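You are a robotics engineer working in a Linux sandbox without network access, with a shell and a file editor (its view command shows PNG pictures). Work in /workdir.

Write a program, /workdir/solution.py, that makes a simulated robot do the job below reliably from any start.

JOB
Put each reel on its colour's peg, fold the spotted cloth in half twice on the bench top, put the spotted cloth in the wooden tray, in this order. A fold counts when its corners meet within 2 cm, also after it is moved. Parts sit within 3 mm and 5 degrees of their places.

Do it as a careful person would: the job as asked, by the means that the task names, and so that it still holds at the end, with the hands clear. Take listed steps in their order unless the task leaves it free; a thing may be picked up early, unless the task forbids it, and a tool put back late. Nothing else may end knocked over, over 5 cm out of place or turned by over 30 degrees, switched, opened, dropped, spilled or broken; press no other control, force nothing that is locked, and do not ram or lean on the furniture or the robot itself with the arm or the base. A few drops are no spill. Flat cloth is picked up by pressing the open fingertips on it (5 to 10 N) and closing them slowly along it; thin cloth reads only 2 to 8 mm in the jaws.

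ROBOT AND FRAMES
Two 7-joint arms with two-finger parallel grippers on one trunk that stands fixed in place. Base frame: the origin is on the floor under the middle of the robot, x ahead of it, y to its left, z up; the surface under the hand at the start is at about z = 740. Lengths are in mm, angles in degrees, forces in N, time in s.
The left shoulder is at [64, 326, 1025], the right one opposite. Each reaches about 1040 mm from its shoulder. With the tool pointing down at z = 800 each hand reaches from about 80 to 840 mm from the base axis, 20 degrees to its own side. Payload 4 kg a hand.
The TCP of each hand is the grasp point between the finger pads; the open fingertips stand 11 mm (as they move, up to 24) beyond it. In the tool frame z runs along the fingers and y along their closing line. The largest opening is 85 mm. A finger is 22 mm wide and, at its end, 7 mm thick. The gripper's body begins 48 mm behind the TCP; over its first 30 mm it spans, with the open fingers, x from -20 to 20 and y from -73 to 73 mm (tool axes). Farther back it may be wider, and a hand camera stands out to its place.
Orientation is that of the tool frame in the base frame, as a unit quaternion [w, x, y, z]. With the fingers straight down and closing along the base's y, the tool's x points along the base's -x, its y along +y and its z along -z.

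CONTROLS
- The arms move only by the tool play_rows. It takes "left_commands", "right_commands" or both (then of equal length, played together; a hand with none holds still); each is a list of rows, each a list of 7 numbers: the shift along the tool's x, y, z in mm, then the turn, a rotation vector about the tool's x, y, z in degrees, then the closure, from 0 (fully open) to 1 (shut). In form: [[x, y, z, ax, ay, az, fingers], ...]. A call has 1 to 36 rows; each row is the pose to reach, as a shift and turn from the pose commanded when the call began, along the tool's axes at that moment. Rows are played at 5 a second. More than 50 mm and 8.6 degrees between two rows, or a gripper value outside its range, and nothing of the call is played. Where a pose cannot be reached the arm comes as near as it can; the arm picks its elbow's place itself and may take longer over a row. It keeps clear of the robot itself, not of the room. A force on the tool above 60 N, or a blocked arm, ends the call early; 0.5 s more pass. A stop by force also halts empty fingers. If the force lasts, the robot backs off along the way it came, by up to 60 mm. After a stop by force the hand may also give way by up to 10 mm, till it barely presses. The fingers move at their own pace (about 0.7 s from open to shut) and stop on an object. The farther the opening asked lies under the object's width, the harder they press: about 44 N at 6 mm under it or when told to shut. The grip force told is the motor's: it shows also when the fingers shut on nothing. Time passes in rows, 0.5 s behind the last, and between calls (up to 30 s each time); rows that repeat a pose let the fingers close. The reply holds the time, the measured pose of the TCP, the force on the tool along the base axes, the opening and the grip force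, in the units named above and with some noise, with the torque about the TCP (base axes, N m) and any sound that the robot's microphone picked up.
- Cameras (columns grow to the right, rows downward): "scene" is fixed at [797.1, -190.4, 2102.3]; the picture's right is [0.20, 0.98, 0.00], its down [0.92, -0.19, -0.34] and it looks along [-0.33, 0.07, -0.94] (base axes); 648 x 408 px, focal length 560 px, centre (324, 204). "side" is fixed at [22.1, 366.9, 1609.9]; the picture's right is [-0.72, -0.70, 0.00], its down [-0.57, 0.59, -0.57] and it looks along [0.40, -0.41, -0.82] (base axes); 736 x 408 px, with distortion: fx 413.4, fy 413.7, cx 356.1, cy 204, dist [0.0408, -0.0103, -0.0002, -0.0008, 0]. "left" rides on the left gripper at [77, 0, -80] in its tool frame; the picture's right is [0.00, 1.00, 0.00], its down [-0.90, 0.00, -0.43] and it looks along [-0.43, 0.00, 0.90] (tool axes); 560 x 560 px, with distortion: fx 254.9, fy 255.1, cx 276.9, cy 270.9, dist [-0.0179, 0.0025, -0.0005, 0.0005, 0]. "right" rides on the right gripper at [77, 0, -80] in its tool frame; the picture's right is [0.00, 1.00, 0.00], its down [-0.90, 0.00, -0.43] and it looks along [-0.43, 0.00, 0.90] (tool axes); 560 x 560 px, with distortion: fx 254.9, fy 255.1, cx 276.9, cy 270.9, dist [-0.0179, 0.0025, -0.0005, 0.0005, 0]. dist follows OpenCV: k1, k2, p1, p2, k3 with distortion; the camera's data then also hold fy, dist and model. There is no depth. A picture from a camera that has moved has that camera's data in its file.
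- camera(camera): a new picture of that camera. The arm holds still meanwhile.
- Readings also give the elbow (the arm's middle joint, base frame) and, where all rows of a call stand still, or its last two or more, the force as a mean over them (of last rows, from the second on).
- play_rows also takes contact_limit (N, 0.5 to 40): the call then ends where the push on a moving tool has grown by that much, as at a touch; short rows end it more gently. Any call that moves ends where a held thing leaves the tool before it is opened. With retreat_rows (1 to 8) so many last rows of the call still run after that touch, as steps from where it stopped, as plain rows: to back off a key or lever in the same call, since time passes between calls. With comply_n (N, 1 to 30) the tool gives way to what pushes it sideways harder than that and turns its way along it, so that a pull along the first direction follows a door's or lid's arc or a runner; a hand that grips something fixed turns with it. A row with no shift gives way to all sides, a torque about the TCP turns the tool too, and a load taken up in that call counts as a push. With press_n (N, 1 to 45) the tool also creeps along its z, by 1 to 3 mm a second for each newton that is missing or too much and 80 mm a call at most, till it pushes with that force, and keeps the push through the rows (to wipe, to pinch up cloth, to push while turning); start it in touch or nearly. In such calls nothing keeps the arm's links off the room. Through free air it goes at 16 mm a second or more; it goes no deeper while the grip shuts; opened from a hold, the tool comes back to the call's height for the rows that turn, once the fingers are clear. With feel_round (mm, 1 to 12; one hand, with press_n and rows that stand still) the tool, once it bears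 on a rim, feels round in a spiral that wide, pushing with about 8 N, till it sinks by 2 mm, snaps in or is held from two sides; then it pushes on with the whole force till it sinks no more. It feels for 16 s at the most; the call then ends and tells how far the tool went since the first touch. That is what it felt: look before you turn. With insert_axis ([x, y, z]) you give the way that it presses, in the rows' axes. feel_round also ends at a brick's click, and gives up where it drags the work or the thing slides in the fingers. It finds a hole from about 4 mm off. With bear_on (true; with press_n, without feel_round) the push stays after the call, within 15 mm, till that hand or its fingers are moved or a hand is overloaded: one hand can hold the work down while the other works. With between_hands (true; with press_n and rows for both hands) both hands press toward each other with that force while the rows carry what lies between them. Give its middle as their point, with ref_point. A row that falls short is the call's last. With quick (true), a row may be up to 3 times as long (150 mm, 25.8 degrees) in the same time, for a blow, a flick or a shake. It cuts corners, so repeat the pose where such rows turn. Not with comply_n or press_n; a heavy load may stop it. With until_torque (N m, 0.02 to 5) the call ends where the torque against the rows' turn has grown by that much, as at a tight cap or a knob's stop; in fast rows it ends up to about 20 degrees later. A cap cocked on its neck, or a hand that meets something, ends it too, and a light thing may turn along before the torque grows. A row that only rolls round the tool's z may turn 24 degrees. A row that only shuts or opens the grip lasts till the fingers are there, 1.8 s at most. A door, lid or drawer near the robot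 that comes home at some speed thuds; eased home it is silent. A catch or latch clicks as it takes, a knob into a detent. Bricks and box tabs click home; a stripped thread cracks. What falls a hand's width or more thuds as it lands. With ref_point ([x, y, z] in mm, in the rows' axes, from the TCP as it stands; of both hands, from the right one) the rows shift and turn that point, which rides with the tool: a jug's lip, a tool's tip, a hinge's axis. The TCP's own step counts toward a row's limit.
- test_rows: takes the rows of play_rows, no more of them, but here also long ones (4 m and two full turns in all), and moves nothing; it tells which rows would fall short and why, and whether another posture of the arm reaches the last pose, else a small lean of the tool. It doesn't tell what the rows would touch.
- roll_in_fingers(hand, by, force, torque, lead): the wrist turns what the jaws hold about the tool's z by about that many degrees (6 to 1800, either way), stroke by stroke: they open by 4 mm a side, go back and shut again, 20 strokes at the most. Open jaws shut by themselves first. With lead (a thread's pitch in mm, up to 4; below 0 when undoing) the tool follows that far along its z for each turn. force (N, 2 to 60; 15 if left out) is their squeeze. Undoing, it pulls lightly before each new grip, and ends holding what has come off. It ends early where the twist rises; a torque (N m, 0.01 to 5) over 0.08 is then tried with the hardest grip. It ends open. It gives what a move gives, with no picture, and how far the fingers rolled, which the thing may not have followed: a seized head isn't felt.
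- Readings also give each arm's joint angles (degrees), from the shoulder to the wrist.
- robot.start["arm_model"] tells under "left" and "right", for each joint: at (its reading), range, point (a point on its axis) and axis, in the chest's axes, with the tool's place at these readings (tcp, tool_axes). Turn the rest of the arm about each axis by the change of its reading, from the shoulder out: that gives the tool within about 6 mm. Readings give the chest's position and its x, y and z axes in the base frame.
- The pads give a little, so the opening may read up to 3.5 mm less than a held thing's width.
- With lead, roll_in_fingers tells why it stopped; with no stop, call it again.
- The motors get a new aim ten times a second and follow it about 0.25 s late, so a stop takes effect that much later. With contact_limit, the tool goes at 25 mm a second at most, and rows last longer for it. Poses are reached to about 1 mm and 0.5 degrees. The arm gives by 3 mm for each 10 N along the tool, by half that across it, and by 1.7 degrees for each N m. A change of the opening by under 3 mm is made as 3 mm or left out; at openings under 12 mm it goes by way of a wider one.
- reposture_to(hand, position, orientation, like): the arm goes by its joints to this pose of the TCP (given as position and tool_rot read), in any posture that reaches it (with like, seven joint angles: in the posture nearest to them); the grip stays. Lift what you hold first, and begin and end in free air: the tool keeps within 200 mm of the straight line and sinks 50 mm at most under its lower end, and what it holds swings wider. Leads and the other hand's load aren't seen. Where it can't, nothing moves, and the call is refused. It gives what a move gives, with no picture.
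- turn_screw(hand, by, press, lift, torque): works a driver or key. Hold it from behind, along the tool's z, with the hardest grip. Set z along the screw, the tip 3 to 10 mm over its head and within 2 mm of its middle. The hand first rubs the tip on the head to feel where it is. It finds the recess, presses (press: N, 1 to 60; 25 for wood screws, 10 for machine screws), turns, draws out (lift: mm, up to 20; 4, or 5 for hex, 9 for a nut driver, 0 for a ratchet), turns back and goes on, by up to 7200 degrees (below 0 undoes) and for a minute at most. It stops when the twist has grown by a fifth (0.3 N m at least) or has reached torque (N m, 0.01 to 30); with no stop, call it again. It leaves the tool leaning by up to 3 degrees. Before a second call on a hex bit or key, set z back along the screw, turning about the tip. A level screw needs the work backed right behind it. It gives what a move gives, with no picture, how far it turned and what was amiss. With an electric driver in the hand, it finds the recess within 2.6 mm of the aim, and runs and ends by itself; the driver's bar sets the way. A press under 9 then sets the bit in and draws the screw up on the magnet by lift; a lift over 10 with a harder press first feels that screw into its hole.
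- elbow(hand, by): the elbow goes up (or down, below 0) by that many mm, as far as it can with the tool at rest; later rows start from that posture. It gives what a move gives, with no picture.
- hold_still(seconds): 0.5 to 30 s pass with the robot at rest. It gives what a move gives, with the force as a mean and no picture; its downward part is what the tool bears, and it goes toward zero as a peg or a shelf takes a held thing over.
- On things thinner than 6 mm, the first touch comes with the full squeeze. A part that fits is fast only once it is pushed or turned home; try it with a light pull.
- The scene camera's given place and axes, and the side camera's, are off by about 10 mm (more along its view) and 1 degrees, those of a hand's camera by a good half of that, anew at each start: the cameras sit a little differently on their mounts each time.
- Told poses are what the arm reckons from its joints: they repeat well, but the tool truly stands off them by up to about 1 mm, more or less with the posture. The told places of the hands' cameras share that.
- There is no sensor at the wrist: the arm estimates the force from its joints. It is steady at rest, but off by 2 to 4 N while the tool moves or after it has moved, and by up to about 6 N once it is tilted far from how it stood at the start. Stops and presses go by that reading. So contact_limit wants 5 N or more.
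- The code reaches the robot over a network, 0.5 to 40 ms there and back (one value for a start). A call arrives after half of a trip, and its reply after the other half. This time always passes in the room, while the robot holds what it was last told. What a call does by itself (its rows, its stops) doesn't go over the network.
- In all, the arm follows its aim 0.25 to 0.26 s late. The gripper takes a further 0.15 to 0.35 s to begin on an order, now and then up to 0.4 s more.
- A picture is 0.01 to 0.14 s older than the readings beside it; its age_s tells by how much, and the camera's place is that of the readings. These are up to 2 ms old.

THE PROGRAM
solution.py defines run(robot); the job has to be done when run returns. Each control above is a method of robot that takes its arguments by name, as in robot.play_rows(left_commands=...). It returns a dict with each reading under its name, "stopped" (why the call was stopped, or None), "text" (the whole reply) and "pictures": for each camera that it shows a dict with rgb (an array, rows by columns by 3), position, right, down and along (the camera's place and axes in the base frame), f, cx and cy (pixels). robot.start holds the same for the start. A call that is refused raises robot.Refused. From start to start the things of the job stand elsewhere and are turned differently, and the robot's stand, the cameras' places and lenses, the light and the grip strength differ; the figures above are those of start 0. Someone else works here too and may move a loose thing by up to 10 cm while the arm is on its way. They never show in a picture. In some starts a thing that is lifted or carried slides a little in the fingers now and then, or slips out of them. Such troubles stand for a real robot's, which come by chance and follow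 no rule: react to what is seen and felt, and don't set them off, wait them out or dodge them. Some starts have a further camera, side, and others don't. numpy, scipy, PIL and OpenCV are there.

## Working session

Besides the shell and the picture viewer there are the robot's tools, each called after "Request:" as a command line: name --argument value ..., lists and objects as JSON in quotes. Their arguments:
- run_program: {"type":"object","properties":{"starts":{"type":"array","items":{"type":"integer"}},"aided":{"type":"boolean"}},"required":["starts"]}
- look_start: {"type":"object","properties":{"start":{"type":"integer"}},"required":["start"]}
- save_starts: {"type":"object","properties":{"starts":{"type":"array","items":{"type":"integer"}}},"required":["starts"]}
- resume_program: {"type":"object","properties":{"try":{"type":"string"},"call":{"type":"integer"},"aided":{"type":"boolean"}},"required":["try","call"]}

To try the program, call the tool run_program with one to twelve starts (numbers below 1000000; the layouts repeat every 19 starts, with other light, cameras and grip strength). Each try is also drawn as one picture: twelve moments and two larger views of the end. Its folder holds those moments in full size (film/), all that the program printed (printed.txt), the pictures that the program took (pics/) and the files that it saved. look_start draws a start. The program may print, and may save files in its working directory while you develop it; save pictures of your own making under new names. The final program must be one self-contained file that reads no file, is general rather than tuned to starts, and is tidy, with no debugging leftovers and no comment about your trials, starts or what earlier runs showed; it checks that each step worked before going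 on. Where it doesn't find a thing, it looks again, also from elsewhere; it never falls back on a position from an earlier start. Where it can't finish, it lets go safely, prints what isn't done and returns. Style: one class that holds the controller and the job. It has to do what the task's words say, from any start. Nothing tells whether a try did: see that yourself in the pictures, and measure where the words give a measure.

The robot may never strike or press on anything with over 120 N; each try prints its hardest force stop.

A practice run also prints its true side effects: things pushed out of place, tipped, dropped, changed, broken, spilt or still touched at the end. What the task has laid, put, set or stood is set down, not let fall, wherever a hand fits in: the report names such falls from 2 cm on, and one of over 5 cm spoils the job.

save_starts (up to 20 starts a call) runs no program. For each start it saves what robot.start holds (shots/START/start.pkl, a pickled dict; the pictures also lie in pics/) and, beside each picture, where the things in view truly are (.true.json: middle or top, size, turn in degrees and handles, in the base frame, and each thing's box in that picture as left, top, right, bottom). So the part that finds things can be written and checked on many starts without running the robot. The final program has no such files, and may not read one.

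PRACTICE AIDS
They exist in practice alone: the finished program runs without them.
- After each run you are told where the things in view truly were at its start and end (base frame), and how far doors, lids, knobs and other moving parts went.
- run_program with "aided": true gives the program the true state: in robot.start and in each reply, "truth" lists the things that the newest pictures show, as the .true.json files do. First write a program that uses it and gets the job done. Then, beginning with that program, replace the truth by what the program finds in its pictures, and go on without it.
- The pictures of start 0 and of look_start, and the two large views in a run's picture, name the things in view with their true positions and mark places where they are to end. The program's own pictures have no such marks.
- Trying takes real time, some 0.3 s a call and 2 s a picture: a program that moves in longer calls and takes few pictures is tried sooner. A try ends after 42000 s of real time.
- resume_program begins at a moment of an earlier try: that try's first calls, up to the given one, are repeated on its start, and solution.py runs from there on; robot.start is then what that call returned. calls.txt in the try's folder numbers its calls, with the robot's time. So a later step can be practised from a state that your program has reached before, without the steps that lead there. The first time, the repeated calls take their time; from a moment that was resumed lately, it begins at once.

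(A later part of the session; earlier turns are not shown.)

```bash
cd /workdir && python3 final.py; wc -l src/*.py; cat src/a_head.py src/a_tools.py
```

```text
long 126 boxes = [((-11, 11), (inner + 1, inner + 8), (tip - 20, tip)), ((-11, 11), (inner + 2, inner + 15), (tip - 40, tip - 22)),
long 123 found = [(self.lens(view)[0], self.corner_of(outline, near, directions)) for view, outline in zip(views, outlines)]
long 121 seen, _ = self.agreement(halo * ([1] * 8 + [0, 1]), views, at_height(reel.place, BENCH_Z)[None], np.eye(3)[None])
long 124 bodies = [(reel.place, reel.turn, REEL_RADIUS) for colour, reel in self.reels.items() if reel and colour != ignored]
long 123 bodies += [(self.seat(colour), self.stand.turn, REEL_RADIUS if colour in self.seated else 4) for colour in COLOURS]
long 121 point = at_height(peg + (base - peg) * np.sin(angle), BOARD_Z + 10 + 20 * np.cos(angle) + 32 * np.sin(angle))
long 124 return {"left": tip_pose(crease, 0, pitch, roll, opening), "right": tip_pose(point, -90, skew, 90 - slope, opening)}
long 122 return tip_pose(tip + (TIP_OPENING / 2 - TIP_DEPTH) * outward + 3 * Z, bearing(outward) + 270, 0, -7, TIP_OPENING)
unused {'rating'}
undefined set()
self? set() lines 1420
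local unused best_pose {'rating'}
local unused set_on_peg {'k'}
  132 src/a_head.py
  184 src/a_tools.py
  130 src/b_motion.py
  184 src/c_sight.py
  125 src/d_parts.py
   38 src/e_survey.py
  280 src/f_reels.py
  335 src/g_cloth.py
   35 src/h_main.py
 1443 total
"""Put the reels on their pegs, fold the spotted cloth twice and lay it in the tray."""
from collections import namedtuple
from itertools import combinations, product

import cv2
import numpy as np
from scipy import ndimage
from scipy.optimize import least_squares
from scipy.sparse.csgraph import connected_components
from scipy.spatial import cKDTree
from scipy.spatial.transform import Rotation

X, Y, Z = np.eye(3)
HANDS = ("left", "right")
SIDE = {"left": 1, "right": -1}
FULL_OPENING = 85.0
FINGER_REACH = ([0, 20, 30, 40, 50, 60, 70, 85], [24, 23.6, 23, 22.1, 20.7, 18.9, 16.4, 11])
FINGER_WIDTH = 22.0
WRIST_BEHIND_TCP = 310.0
CAMERA_IN_TOOL = np.array([77.0, 0.0, -80.0])
EASY_POSTURE = [0, 10, 0, 105, 0, 65, 90]
BENCH_Z = 740.0
CLOTH_Z = BENCH_Z + 1.5
LAYER_Z = (CLOTH_Z, CLOTH_Z + 2.5, CLOTH_Z + 7.0)
COLOURS = ("red", "yellow", "blue", "green", "black")
DARK = len(COLOURS)
REEL_RADIUS, REEL_LENGTH = 14.5, 40.0
PEG_PITCH, PEG_LENGTH = 49.2, 30.0
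# Shifts along the tool's x and y, as complex numbers, by which a reel feels for its peg.
PEG_SEARCH = [0] + [radius * np.exp(1j * np.radians(angle + turn)) for radius, turn in ((1.9, 0), (3.3, 30), (3.8, 0))
                    for angle in (0, 180, 60, 240, 300, 120)]
DISC_Z = BENCH_Z + 23.3
BOARD_Z = BENCH_Z + 9.0
TRAY_SIZE, TRAY_Z = (255.0, 225.0), BENCH_Z + 25.0
CARRY_Z = BENCH_Z + 112.0
# Yaw, pitch, height and offset from the cloth's middle of the views that calibrate a hand's camera.
CLOTH_VIEWS = ((30, -7, 400, 0, 0), (80, -28, 300, 20, -80), (100, -7, 200, -100, 120),
               (140, 10, 290, 0, 0), (190, -7, 200, 100, 120), (240, -7, 320, -90, -90))

# The fingertips' way, level and in height, that lays the hanging cloth down folded once.
FIRST_LAY = ((0, 15, 138, 178, 295), (181, 174, 154, 134, 10))
# How the middle line is pinched: the grips' distance from the hems, and the opening.
RIDGE_INSET, RIDGE_OPENING = 17.0, 38.0
# The raised hem's height, the attitude of the hand that clamps it, and the way of its lower finger under the hem.
TENT_HEIGHT = 95.0
CLAMP_ATTITUDE, CLAMP_OPENING = (-104, -22, 50), 54.0
CLAMP_WAY = ((-51, -80, 42), (-54, -52, 12), (-9, -52, 12), (-12, -104, 12))
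TENT_CORNER = np.array([-57.0, -127.0, 0.0])
# From the clamp's fingertips: the other hand along the hem, and the cloth's corner along the strip and the hem.
HEM_SPAN, HEM_BACK, CLAMPED_CORNER = 122.0, 15.0, np.array([-40.0, -41.0, 0.0])
HEM_ANGLES = ((-10, -25, -66), (-48, -58, -80), (5, 8, 10))
LOWER_MIDDLE = np.array([0.0, -5.0, 0.0])
RELEASE = (72, 22, 30, 20)
# Ways of the clamp's fingertips, ahead and in height, with the cloth's slope in the jaws:
# they lift the strip, lay its lower half down, and bring the hem back onto that.
HEM_LIFT = ((0, 110, 45), (30, 210, 60), (30, 290, 70))
SECOND_DRAG = ((15, 275, 70), (110, 245, 70), (175, 195, 70), (240, 130, 70))
SECOND_LAY = ((85, 108, 62), (35, 68, 55), (10, 35, 52), (0, 14, 52))
# Estimated gaps between the corners of a fold above this are beyond what the cameras could get wrong.
WORST_GAP = 35.0
# The least opening of jaws that hold two layers, and the range for four.
TWO_LAYERS, FOUR_LAYERS = 1.5, (2.0, 5.6)
# Half the length and width of the twice folded cloth, the packet.
PACKET_HALF = (75.0, 90.0)
# How far the rounded creases stay behind the cloth's centre, and the last one's angle to the cloth's edge.
TIP_ROUNDING, CREASE_SKEW = (5.0, 1.5), 2.0
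# The pinch at the packet's folded tip: the inner finger's distance from it, the opening, and how high it is raised.
TIP_DEPTH, TIP_OPENING, TIP_HEIGHT = 36.0, 42.0, 66.0
# The clamp on the packet's last crease: attitude with that crease ahead, opening, roll in the tray,
# and the way of its lower finger, outward and up from the crease.
NOSE_ATTITUDE, NOSE_OPENING, NOSE_ROLL = np.array([-76, -22, -50]), 66.0, -35.0
NOSE_WAY = ((90, 90), (35, 0), (-32, 0))
# The clamp's place from the tray's middle, inward and to the left of that.
NOSE_IN_TRAY = (20.0, -12.0)
# The clamp's height over the bench at so many millimetres before its place in the tray.
OVER_RIM = ((0, 50, 110, 200, 260), (17, 36, 48, 48, 22))

Part = namedtuple("Part", "place turn score fit")
Cloth = namedtuple("Cloth", "spots outline corners")
# The top layer's spots, where the creases meet, the last crease's outward normal, the top layer's corner.
Packet = namedtuple("Packet", "spots tip ahead corner")


def attitude(yaw=0.0, pitch=0.0, roll=0.0):
    """Tool axes. All zero: fingers down, closing along y; pitch leans the fingers away from the camera."""
    turn = Rotation.from_euler("ZYX", [yaw, -pitch, roll], degrees=True)
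    return turn.as_matrix() @ np.diag([-1.0, 1.0, -1.0])


def heading(degrees):
    return np.array([np.cos(np.radians(degrees)), np.sin(np.radians(degrees)), 0.0])


def bearing(vector):
    return np.degrees(np.arctan2(vector[1], vector[0]))


def unit(vector):
    return vector / np.linalg.norm(vector, axis=-1, keepdims=True)


def wrap(angle, period=360.0):
    return (angle + period / 2) % period - period / 2


def pose(point, yaw=0.0, pitch=0.0, roll=0.0, opening=FULL_OPENING):
    """A hand's pose: TCP, attitude and opening in one vector, so that poses can be interpolated."""
    return np.array([*point, yaw, pitch, roll, opening], float)


def tip_pose(point, yaw=0.0, pitch=0.0, roll=0.0, opening=FULL_OPENING):
    """The pose that puts the middle between the fingertips at a point."""
    along = attitude(yaw, pitch, roll)[:, 2]
    return pose(point - along * np.interp(opening, *FINGER_REACH), yaw, pitch, roll, opening)


def corner_pose(point, yaw, pitch, opening=0.0):
    """The pose that puts the lowest edge of the leaning fingertips at a point."""
    edge = attitude(yaw, pitch)[:, 0] * FINGER_WIDTH / 2 * np.clip(pitch / 12, -1, 1)
    return tip_pose(point - edge, yaw, pitch, opening=opening)


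def clamp_pose(point, angles=CLAMP_ATTITUDE, opening=CLAMP_OPENING):
    """The pose of a rolled hand that puts the tip of its lower finger at a point."""
    closing = attitude(*angles)[:, 1]
    return tip_pose(point + closing * np.sign(closing[2]) * opening / 2, *angles, opening)


def moved(start, shift=(0, 0, 0), opening=None):
    return np.array([*(start[:3] + shift), *start[3:6], start[6] if opening is None else opening])




def flat(vector):
    return np.array([vector[0], vector[1], 0.0])


def at_height(point, z):
    return np.array([point[0], point[1], z])


def across(vector):
    """The level direction a quarter turn to the left of a vector."""
    return heading(bearing(vector) + 90)


def meeting_point(origins, directions):
    """The point nearest to some lines, and its distance from each."""
    normals = np.eye(3) - directions[:, :, None] * directions[:, None, :]
    point = np.linalg.lstsq(normals.sum(0), np.einsum("nij,nj->i", normals, origins), rcond=None)[0]
    return point, np.linalg.norm(np.einsum("nij,nj->ni", normals, point - origins), axis=1)


def fitted_line(points):
    middle = points.mean(0)
    return middle, np.linalg.svd(points - middle, full_matrices=False)[2][0]


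def blurred(image, sigma):
    return cv2.GaussianBlur(image.astype(np.float32), (0, 0), sigma)


def blueness(rgb):
    """Blue over red: the light's strength drops out, and pale cloth stands out from pale wood."""
    light = np.log(blurred(rgb, 1.2).clip(0) + 3)
    return light[..., 2] - light[..., 0]


def local_level(values, mask, sigma):
    """The mean of the masked values around each pixel."""
    small = [cv2.resize(a.astype(np.float32), None, fx=0.125, fy=0.125, interpolation=cv2.INTER_AREA)
             for a in (values * mask, mask)]
    total, weight = (blurred(a, sigma / 8) + 1e-3 * a.mean() for a in small)
    return cv2.resize(total / np.maximum(weight, 1e-9), values.shape[::-1])


def match_spots(known, seen, least=8):
    """Lay known spots (x, y, signed radius) on seen ones.

    Gives the turn and the shift as complex numbers and the paired indices, or None.
    """
    if min(len(known), len(seen)) < least:
        return None
    a, b = (s[:, 0] + 1j * s[:, 1] for s in (known, seen))
    alike = np.abs(known[:, 2, None] - seen[:, 2]) < 0.8 + 0.15 * np.abs(seen[:, 2])
    guesses = []
    for m, n in combinations(np.argsort(-np.abs(seen[:, 2]))[:9], 2):
        first, second = np.meshgrid(a[alike[:, m]], a[alike[:, n]])
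        fits = np.abs(np.abs(second - first) / abs(b[n] - b[m]) - 1) < 0.15
        turns = (b[n] - b[m]) / (second - first)[fits]
        guesses.extend(zip(turns, b[m] - turns * first[fits]))
    if not guesses:
        return None
    turns, shifts = np.array(guesses).T
    places = (b - shifts[:, None]) / turns[:, None]
    gaps, nearest = cKDTree(known[:, :2]).query(np.stack([places.real, places.imag], axis=-1))
    turn, shift = guesses[np.argmax(np.sum(alike[nearest, np.arange(len(b))] * np.exp(-(gaps / 4) ** 2), axis=1))]
    for limit in (6, 5, 4, 4):
        gaps = np.where(alike, np.abs((turn * a + shift)[:, None] - b), np.inf)
        i = np.flatnonzero(gaps.min(1) < limit)
        j = gaps.argmin(1)[i]
        if len(i) < least:
            return None
        turn = np.vdot(a[i] - a[i].mean(), b[j] - b[j].mean()) / np.sum(np.abs(a[i] - a[i].mean()) ** 2)
        shift = b[j].mean() - turn * a[i].mean()
    turn /= abs(turn)
    return turn, b[j].mean() - turn * a[i].mean(), i, j


def carried(points, turn, shift):
    """Points of the bench's plane, turned and shifted."""
    places = turn * (points[..., 0] + 1j * points[..., 1]) + shift
    return np.stack([places.real, places.imag, points[..., 2]], axis=-1)


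def whole_corners(corners):
    """The flat cloth's corners, a parallelogram. One that is hidden or draped is put where the others say it is."""
    heights, corners = corners[:, 2], corners * (X + Y) + CLOTH_Z * Z
    signs = np.array([[1], [-1], [1], [-1]])
    if np.linalg.norm(np.sum(signs * corners, axis=0)) < 5:
        return corners - signs * np.mean(signs * corners, axis=0)
    choices = []
    for k in range(4):
        others = (k + np.arange(1, 4)) % 4
        a, b, c = corners[others]
        skew = abs(unit(a - b) @ unit(c - b))
        if skew < 0.08:
            flatness = np.linalg.norm(a - b) + np.linalg.norm(c - b) - heights[others].sum() - 100 * skew
            choices.append((flatness, np.roll([a + c - b, a, b, c], k, axis=0)))
    return max(choices, key=lambda choice: choice[0])[1] if choices else None


def above(values, limit, width=0.16):
    return np.clip(0.5 + (values - limit) / width, 0, 1)


def colour_maps(rgb, valid):
    """How much each pixel looks like each of the COLOURS, and how dark it is, measured against the wood."""
    light = rgb.sum(2)
    wood = np.median(rgb[valid & (light > np.percentile(light[valid], 60))], axis=0)
    level = np.log((blurred(rgb, 0.7) + 4) / (wood + 4))
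    warm, cool, bright = level[..., 0] - level[..., 1], level[..., 2] - level[..., 1], level.max(2)
    coloured = [above(warm, 0.52, 0.25) * above(cool, -0.55),
                above(0.65 * bright - cool, 0.38, 0.25) * above(warm, -0.06) * above(-warm, -0.5),
                above(cool, 0.44, 0.2) * above(warm, -0.55),
                above(-warm, 0.13) * above(-cool, 0.26)]
    black = np.maximum(above(-bright, 1.1, 0.4), above(-bright, 0.5) * above(cool - warm, 0.2, 0.12))
    black *= above(cool, -0.3) * (1 - np.max(coloured, axis=0))
    return np.dstack([*coloured, black, above(-bright, 0.7, 0.8)]).astype(np.float32)


def ring(radius, z, count, normal, area, channel, gain, cost):
    """Samples of a surface: point, normal (None: outward), area, map, and the score gain * map - cost."""
    around = np.array([heading(a) for a in (np.arange(count) + 0.37 * (z + radius)) * 360 / count])
    normals = around if normal is None else np.tile(normal, (count, 1))
    return np.c_[around * radius + z * Z, normals, np.tile([area / count, channel, gain, cost], (count, 1))]


def reel_shape(colour):
    channel = COLOURS.index(colour)
    band = 2 * np.pi * REEL_RADIUS * 3.4
    parts = [ring(REEL_RADIUS - 0.8, z, 22, None, band, channel, 2, 1) for z in np.linspace(-15.3, 15.3, 10)]
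    for end in (-1, 1):
        z = end * REEL_LENGTH / 2
        parts += [ring(1.5, z, 4, end * Z, 150, DARK, 1, 0), ring(2.6, z, 10, end * Z, 350, DARK, 1, 0),
                  ring(5.5, z, 14, end * Z, 500, DARK, -1, 0),
                  ring(13, z, 16, end * Z, 300, channel, -1, 0)]
    return np.concatenate(parts)


def peg_shape(colour):
    """A peg on its coloured disc, from the disc's middle."""
    channel = COLOURS.index(colour)
    parts = [ring(r, 0, 20, Z, area, channel, gain, 0)
             for r, area, gain in ((11, 150, 1), (16.5, 400, 1), (20, 400, -1), (24, 150, -1))]
    for radius, top, gain in ((2.0, PEG_LENGTH - 1, 1), (6.5, PEG_LENGTH + 3, -1)):
        parts += [ring(radius, z, 8, None, 150, channel, gain, 0) for z in np.linspace(top - 18, top, 6)]
    return np.concatenate(parts)


def stand_shape(colours=COLOURS):
    along = np.eye(10)[0] * PEG_PITCH
    return np.concatenate([peg_shape(colour) + (COLOURS.index(colour) - 2) * along for colour in colours])


def standing_on(axis):
    """The least turn that brings z onto an axis."""
    return Rotation.align_vectors([axis], [Z])[0]


def hand_surface(opening):
    """Points on the outside of the gripper, in the tool's frame."""
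    inner, tip = opening / 2, np.interp(opening, *FINGER_REACH)
    boxes = [((-11, 11), (inner + 1, inner + 8), (tip - 20, tip)), ((-11, 11), (inner + 2, inner + 15), (tip - 40, tip - 22)),
             ((-20, 20), (inner + 4, inner + 30), (-48, tip - 42)), ((-20, 20), (0, 73), (-78, -48)),
             ((-60, -35), (0, 38), (-125, -80)), ((65, 100), (0, 38), (-110, -75)), ((-45, 45), (0, 45), (-260, -125))]
    points = np.array([p for box in boxes for p in product(*(np.linspace(*span, 4) for span in box))])
    return np.r_[points, points * [1, -1, 1]]


def edge_point(outline, origin, direction):
    """Where a line from a point inside the cloth leaves its outline; NaN if that part was not seen."""
    along = (outline - origin) @ direction
    close = (np.abs((outline - origin) @ across(direction)) < 14) & (along > 0)
    return origin + direction * (np.median(along[close]) if close.sum() > 5 else np.nan)


def tray_shape():
    """The tray's rim, dark inside and pale outside, from the middle of its top."""
    parts = []
    for inset, gain in ((30, 1), (12, 1), (3, 2), (-4, -2), (-14, -2)):
        x, y = np.array(TRAY_SIZE) / 2 - inset
        points = [(a * x, b * y, 0) for t in np.linspace(-0.9, 0.9, 8) for a, b in ((t, 1), (t, -1), (1, t), (-1, t))]
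        parts.append(np.c_[points, np.tile([*Z, 100, DARK, gain, 0], (len(points), 1))])
    return np.concatenate(parts)
```

```bash
cd /workdir && cat src/b_motion.py src/c_sight.py
```

```text
class Job:
    """Controller and job."""

    class Trouble(Exception):
        """A step could not be done."""

    def __init__(self, robot):
        self.robot = robot
        self.state = robot.start
        chest = np.array(robot.start["chest position"])
        axes = np.array(robot.start["chest axes"])
        self.shoulder = {h: chest + np.array(robot.start["arm_model"][h]["point"][1]) @ axes for h in HANDS}
        self.aim = {h: pose(self.state[h + "_position"]) for h in HANDS}
        self.mount = {h: np.zeros(6) for h in HANDS}
        self.cloth = self.cloth_middle = self.stand = self.tray = self.held = None
        self.reels, self.seated = {}, []

    # ------------------------------------------------------------------ moving

    def measured(self, hand):
        w, x, y, z = self.state[hand + "_tool_rot"]
        return np.array(self.state[hand + "_position"]), Rotation.from_quat([x, y, z, w]).as_matrix()

    def here(self, hand):
        """The measured pose, with the yaw on the same turn as the last aim and the opening last asked."""
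        point, axes = self.measured(hand)
        yaw, pitch, roll = Rotation.from_matrix(axes @ attitude()).as_euler("ZYX", degrees=True)
        last = self.aim[hand]
        return pose(point, last[3] + wrap(yaw - last[3]), -pitch, roll, last[6])

    def width(self, hand):
        return self.state[hand + "_width"]

    def shortfall(self, hand):
        """How far, in mm or degrees, the hand is from its last aim."""
        return np.abs(self.here(hand) - self.aim[hand]).max()

    def rows(self, hand, poses):
        point, axes = self.measured(hand)
        return [[*map(float, (p[:3] - point) @ axes),
                 *map(float, Rotation.from_matrix(axes.T @ attitude(*p[3:6])).as_rotvec(degrees=True)),
                 float(np.clip(1 - p[6] / FULL_OPENING, 0, 1))] for p in poses]

    def sample(self, paths, step, turn, least):
        """Cut the hands' waypoints into rows that keep in step with each other."""
        knots = np.stack([[self.here(h), *np.atleast_2d(path)] for h, path in paths.items()], axis=1)
        rows = []
        for a, b in zip(knots, knots[1:]):
            count = max(np.linalg.norm((b - a)[:, :3], axis=1).max() / step,
                        np.linalg.norm((b - a)[:, 3:6], axis=1).max() / turn, least)
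            rows.extend(np.linspace(a, b, int(np.ceil(count)) + 1)[1:])
        return np.array(rows)

    def play(self, paths, step=40.0, turn=7.0, least=1, settle=0, **options):
        """Follow waypoints. Gives the reason of an early end, or None."""
        rows = self.sample(paths, step, turn, least)
        rows = np.concatenate([rows, rows[-1:].repeat(settle, axis=0)])
        while len(rows):
            turned = np.abs(rows[:, :, 3] - [self.here(h)[3] for h in paths]).max(axis=1)
            count = min(36, np.argmax(turned > 160) or len(rows))
            batch, rows = rows[:count], rows[count:]
            commands = {h + "_commands": self.rows(h, batch[:, i]) for i, h in enumerate(paths)}
            self.state = self.robot.play_rows(**commands, **options)
            for i, hand in enumerate(paths):
                self.aim[hand] = batch[-1, i]
            if self.state["stopped"]:
                return self.state["stopped"]
            if "out of reach" in self.state["text"] and max(map(self.shortfall, paths)) > 4:
                return "out of reach"
        return None

    def go(self, paths, **options):
        """Follow waypoints through free space; raise if the hands don't get there."""
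        stop = self.play(paths, **options)
        for _ in range(2):
            if stop and "left the tool" in stop:
                stop = self.play({h: np.atleast_2d(p)[-1] for h, p in paths.items()}, **options)
        if stop:
            raise self.Trouble(f"a move ended early ({stop})")

    def rise(self, hand):
        start = self.here(hand)
        if start[2] < CARRY_Z - 5:
            self.go({hand: moved(start, Z * (CARRY_Z - start[2]))})

    def can_reach(self, paths, step=150.0, turn=45.0):
        rows = self.sample(paths, step, turn, 1)
        if len(rows) > 36:
            rows = rows[np.linspace(0, len(rows) - 1, 36).round().astype(int)]
        reply = self.robot.test_rows(**{h + "_commands": self.rows(h, rows[:, i]) for i, h in enumerate(paths)})
        return "fall short" not in reply["text"]

    def stretch(self, hand, target):
        """The vector from the shoulder to the wrist at a pose."""
        return target[:3] - attitude(*target[3:6])[:, 2] * WRIST_BEHIND_TCP - self.shoulder[hand]

    def within_reach(self, hand, target):
        """The pose, shifted level so that the arm is neither stretched nor cramped."""
        arm = self.stretch(hand, target)
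        level = np.linalg.norm(arm[:2])
        limit = np.sqrt(max(690.0 ** 2 - arm[2] ** 2, 0))
        return moved(target, np.append(arm[:2], 0) * (np.clip(level, 290, limit) / level - 1))

    def unwind(self, hand):
        """Bring an arm into a posture with room in all joints. With the elbow over the shoulder, it swings least."""
        home = pose(self.shoulder[hand] + [350, 0, -25], SIDE[hand] * 90)
        self.rise(hand)
        self.play({hand: home})
        self.robot.elbow(hand=hand, by=300)
        x, y, z, w = map(float, Rotation.from_matrix(attitude(*home[3:6])).as_quat())
        self.state = self.robot.reposture_to(hand=hand, position=[float(v) for v in home[:3]],
                                             orientation=[w, x, y, z], like=EASY_POSTURE)
        self.aim[hand] = home

    def travel(self, hand, target):
        """Take an empty hand to a pose high over the bench, without winding its arm up."""
        self.rise(hand)
        if not self.can_reach({hand: target}):
            self.unwind(hand)
        self.go({hand: target}, settle=2)
        swing, tilt = self.state[hand + "_joint angles"][:2]
        if tilt < 0 and abs(swing) > 40:
            self.unwind(hand)
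            self.go({hand: target}, settle=2)

    def viewpoint(self, hand, point, height, yaw=0.0, pitch=-7.0):
        """A reachable pose from which the camera, at about that height, has a point of the bench well in view."""
        camera = at_height(point, BENCH_Z + height) - heading(yaw) * height * np.tan(np.radians(pitch + 7))
        return self.within_reach(hand, pose(camera - attitude(yaw, pitch) @ CAMERA_IN_TOOL, yaw, pitch))


    # ------------------------------------------------------------------ cameras

    def snap(self, hand):
        view = dict(self.robot.camera(camera=hand)["pictures"][hand], hand=hand)
        view["valid"] = self.clear_of_fingers(view, *self.measured(hand), self.width(hand))
        return view

    def clear_of_fingers(self, view, tcp, axes, opening):
        hidden = np.zeros(view["rgb"].shape[:2], np.uint8)
        inner, tip = opening / 2 - 7, np.interp(opening, *FINGER_REACH) + 5
        edges = ((inner, tip), (inner + 22, tip), (95, -45), (inner - 2, -25))
        for side in (-1, 1):
            finger = np.array([[x, side * y, z] for x in (-17, 17) for y, z in edges])
            pixels = self.project(view, tcp + finger @ axes.T).round().astype(np.int32)
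            cv2.fillConvexPoly(hidden, cv2.convexHull(pixels), 1)
        hidden[np.flatnonzero(hidden.any(1))[0] + 130:] = 1
        hidden[[0, 1]] = hidden[:, [0, 1, -2, -1]] = 1
        return hidden == 0

    def look_from(self, hand, target):
        self.go({hand: target}, settle=2)
        return self.snap(hand)

    def look_at(self, hand, point, height, yaw, pitch=-7.0):
        self.travel(hand, self.viewpoint(hand, point, height, yaw, pitch))
        return self.snap(hand)

    def look_down(self, hand, point, height, yaws, pitch=-7.0):
        """Views of a point of the bench from several sides, the nearer end of them first."""
        if abs(self.here(hand)[3] - yaws[0]) > abs(self.here(hand)[3] - yaws[-1]):
            yaws = yaws[::-1]
        return [self.look_at(hand, point, height, yaw, pitch) for yaw in yaws]

    def lens(self, view):
        """The camera's place and axes, with the error of its mount taken out."""
        shift, turn = np.split(self.mount[view["hand"]], 2)
        axes = np.array([view["right"], view["down"], view["along"]])
        return view["position"] + shift @ axes, Rotation.from_rotvec(turn, degrees=True).as_matrix() @ axes

    def project(self, view, points):
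        place, axes = self.lens(view)
        seen = (points - place) @ axes.T
        x, y = (np.clip(seen[..., i] / np.maximum(seen[..., 2], 1e-3), -2, 2) for i in range(2))
        k1, k2, p1, p2, _ = view["dist"]
        r2 = x * x + y * y
        bend = 1 + k1 * r2 + k2 * r2 * r2
        return np.stack([view["cx"] + view["f"] * (x * bend + 2 * p1 * x * y + p2 * (r2 + 2 * x * x)),
                         view["cy"] + view["fy"] * (y * bend + 2 * p2 * x * y + p1 * (r2 + 2 * y * y))], axis=-1)

    def rays(self, view, pixels):
        matrix = np.array([[view["f"], 0, view["cx"]], [0, view["fy"], view["cy"]], [0, 0, 1]])
        ideal = cv2.undistortPoints(np.array(pixels, float).reshape(-1, 1, 2), matrix, np.array(view["dist"]))[:, 0]
        return unit(np.c_[ideal, np.ones(len(ideal))] @ self.lens(view)[1])

    def on_level(self, view, pixels, z):
        place, rays = self.lens(view)[0], self.rays(view, pixels)
        return place + rays * ((z - place[2]) / rays[:, 2:])

    def colours_at(self, view, points):
        """The colours seen at a grid of points, and which of them are in view and clear of the fingers."""
        u, v = np.moveaxis(self.project(view, points).astype(np.float32), -1, 0)
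        rgb = cv2.remap(view["rgb"].astype(np.float32), u, v, cv2.INTER_LINEAR, borderMode=cv2.BORDER_REPLICATE)
        return rgb, cv2.remap(view["valid"].astype(np.uint8), u, v, cv2.INTER_NEAREST) > 0

    def plan(self, view, middle, half, z):
        """The view as seen from straight above, a pixel a millimetre: its points, colours and valid pixels."""
        x, y = np.mgrid[-half:half, -half:half]
        points = np.stack([x + middle[0], y + middle[1], np.full(x.shape, z)], axis=-1)
        return points, *self.colours_at(view, points)

    def calibrate(self, views):
        """Find how the hand cameras sit on their mounts, from the cloth's spots seen from several sides."""
        known = max((v["spots"] for v in views), key=len)
        tracks = []
        for view in views:
            match = match_spots(known, view["spots"], least=25)
            if match:
                places = np.c_[view["spots"][match[3], :2], np.full(len(match[3]), CLOTH_Z)]
                tracks.append((view, match[2], self.project(view, places)))
        if min(sum(view["hand"] == hand for view, _, _ in tracks) for hand in HANDS) < 3:
            return False
        spot = np.concatenate([track[1] for track in tracks])

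        def scatter(mounts):
            self.mount = dict(zip(HANDS, np.split(mounts, 2)))
            places = np.concatenate([self.on_level(view, pixels, CLOTH_Z)[:, :2] for view, _, pixels in tracks])
            means = np.stack([np.bincount(spot, c)[spot] for c in places.T], axis=1) / np.bincount(spot)[spot, None]
            return np.r_[(places - means).ravel(), mounts * np.tile([0.05] * 3 + [0.5] * 3, 2)]

        mounts = least_squares(scatter, np.zeros(12)).x
        mounts = least_squares(scatter, mounts, loss="cauchy", f_scale=0.3).x
        return np.median(np.abs(scatter(mounts))) < 0.6

    # ------------------------------------------------------------------ seeing the cloth

    def find_spots(self, view, middle, half, z=CLOTH_Z):
        """The cloth's spots as x, y and radius; the radius of a brown one is negative."""
        points, rgb, valid = self.plan(view, middle, half, z)
        if valid.sum() < 1000:
            return np.zeros((0, 3))
        tint = blueness(rgb)
        light = rgb.sum(2)
        ground = valid & (light > np.percentile(light[valid], 50))
        tint -= np.percentile(tint[ground], 75)
        spots = []
        for sign, limit in ((-1, 0.3), (1, 0.35)):
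            labels, _ = ndimage.label((sign * tint > limit) | ~valid)
            for index, box in enumerate(ndimage.find_objects(labels), 1):
                blob = labels[box] == index
                if 30 < blob.sum() < 1100 and valid[box][blob].all():
                    places = points[box][blob][:, :2]
                    short, long = np.sqrt(np.linalg.eigvalsh(np.cov(places.T)))
                    if long < 2.2 * short and 4 * np.pi * short * long < 1.15 * blob.sum():
                        spots.append([*places.mean(0), sign * np.sqrt(blob.sum() / np.pi)])
        if len(spots) < 4:
            return np.zeros((0, 3))
        spots = np.array(spots)
        tree = cKDTree(spots[:, :2])
        _, groups = connected_components(tree.sparse_distance_matrix(tree, 48.0))
        return spots[groups == np.bincount(groups).argmax()]

    def outline(self, view, spots, z=CLOTH_Z, margin=45):
        """The points of the cloth's outline around some of its spots, as far as it is in view."""
        points, rgb, valid = self.plan(view, spots[:, :2].mean(0), 320, z)
        tint = blueness(rgb)
        hull = cv2.convexHull((spots[:, 1::-1] - points[0, 0, 1::-1]).round().astype(np.int32))
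        core = cv2.fillConvexPoly(np.zeros(tint.shape, np.uint8), hull, 1) > 0
        away = ndimage.distance_transform_edt(~core)
        near = away < margin
        tint -= np.percentile(tint[core & valid], 65)
        plain = ndimage.binary_erosion(valid & (tint > -0.24) & (tint < 0.16), iterations=4)
        cloth = local_level(tint, plain & (away < 6), 25)
        wood = local_level(tint, plain & (away > margin - 5) & (away < margin + 25), 35)
        mask = (tint > (cloth + np.minimum(wood, cloth - 0.05)) / 2) & (tint < 0.3) & near | core
        mask = ndimage.binary_opening(ndimage.binary_fill_holes(mask | ~valid & near), iterations=2)
        contours, _ = cv2.findContours(mask.astype(np.uint8), cv2.RETR_EXTERNAL, cv2.CHAIN_APPROX_NONE)
        columns, rows = max(contours, key=cv2.contourArea)[:, 0].T
        clear = ndimage.binary_erosion(valid & near, iterations=4)[rows, columns]
        return points[rows[clear], columns[clear]]

    def corner_of(self, outline, near, directions):
        """Where the two edges meet that leave a corner in about these directions; None if they aren't seen."""
        inward = unit(directions.sum(0))
        outline = outline[np.linalg.norm(outline - near, axis=1) < 70]
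        if len(outline) < 40:
            return None
        tip = outline[np.argmin(outline @ inward)]
        distance = np.linalg.norm(outline - tip, axis=1)
        side = np.argmax((outline - tip) @ directions.T, axis=1)
        edges = [outline[(distance > 4) & (distance < 28) & (side == k)] for k in range(2)]
        if min(map(len, edges)) < 15:
            return None
        origins, lines = map(np.array, zip(*map(fitted_line, edges)))
        if np.abs(np.sum(lines * directions, axis=1)).min() < 0.85:
            return None
        return meeting_point(origins, lines)[0] - 0.7 * inward

    def corner_from(self, views, outlines, near, directions):
        """A corner of the cloth in space, where the views' lines of sight to it meet; NaN if they don't."""
        found = [(self.lens(view)[0], self.corner_of(outline, near, directions)) for view, outline in zip(views, outlines)]
        found = np.array([pair for pair in found if pair[1] is not None])
        while len(found) >= 3:
            corner, misses = meeting_point(found[:, 0], unit(found[:, 1] - found[:, 0]))
            if misses.max() < 2.5:
                return corner
            found = np.delete(found, misses.argmax(), axis=0)
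        return np.full(3, np.nan)

    def learn_cloth(self, views):
        """The flat cloth's spots, outline and corners (near left, near right, far right, far left); or None."""
        for view in views:
            view["spots"] = self.find_spots(view, self.cloth_middle, 300)
        views = [view for view in views if len(view["spots"]) > 25]
        spots = max((view["spots"] for view in views), key=len)
        outlines = [self.outline(view, view["spots"]) for view in views]
        ahead = heading(wrap(cv2.minAreaRect(spots[:, :2].astype(np.float32))[2], 90))
        corners = []
        for a, b in ((-1, 1), (-1, -1), (1, -1), (1, 1)):
            sides = np.array([a * ahead, b * across(ahead)])
            near = at_height(spots[np.argmax(spots[:, :2] @ sides.sum(0)[:2])], CLOTH_Z) + 12 * sides.sum(0)
            corners.append(self.corner_from(views, outlines, near, -sides))
        corners = whole_corners(np.array(corners))
        return None if corners is None else Cloth(spots, np.concatenate(outlines), corners)
```

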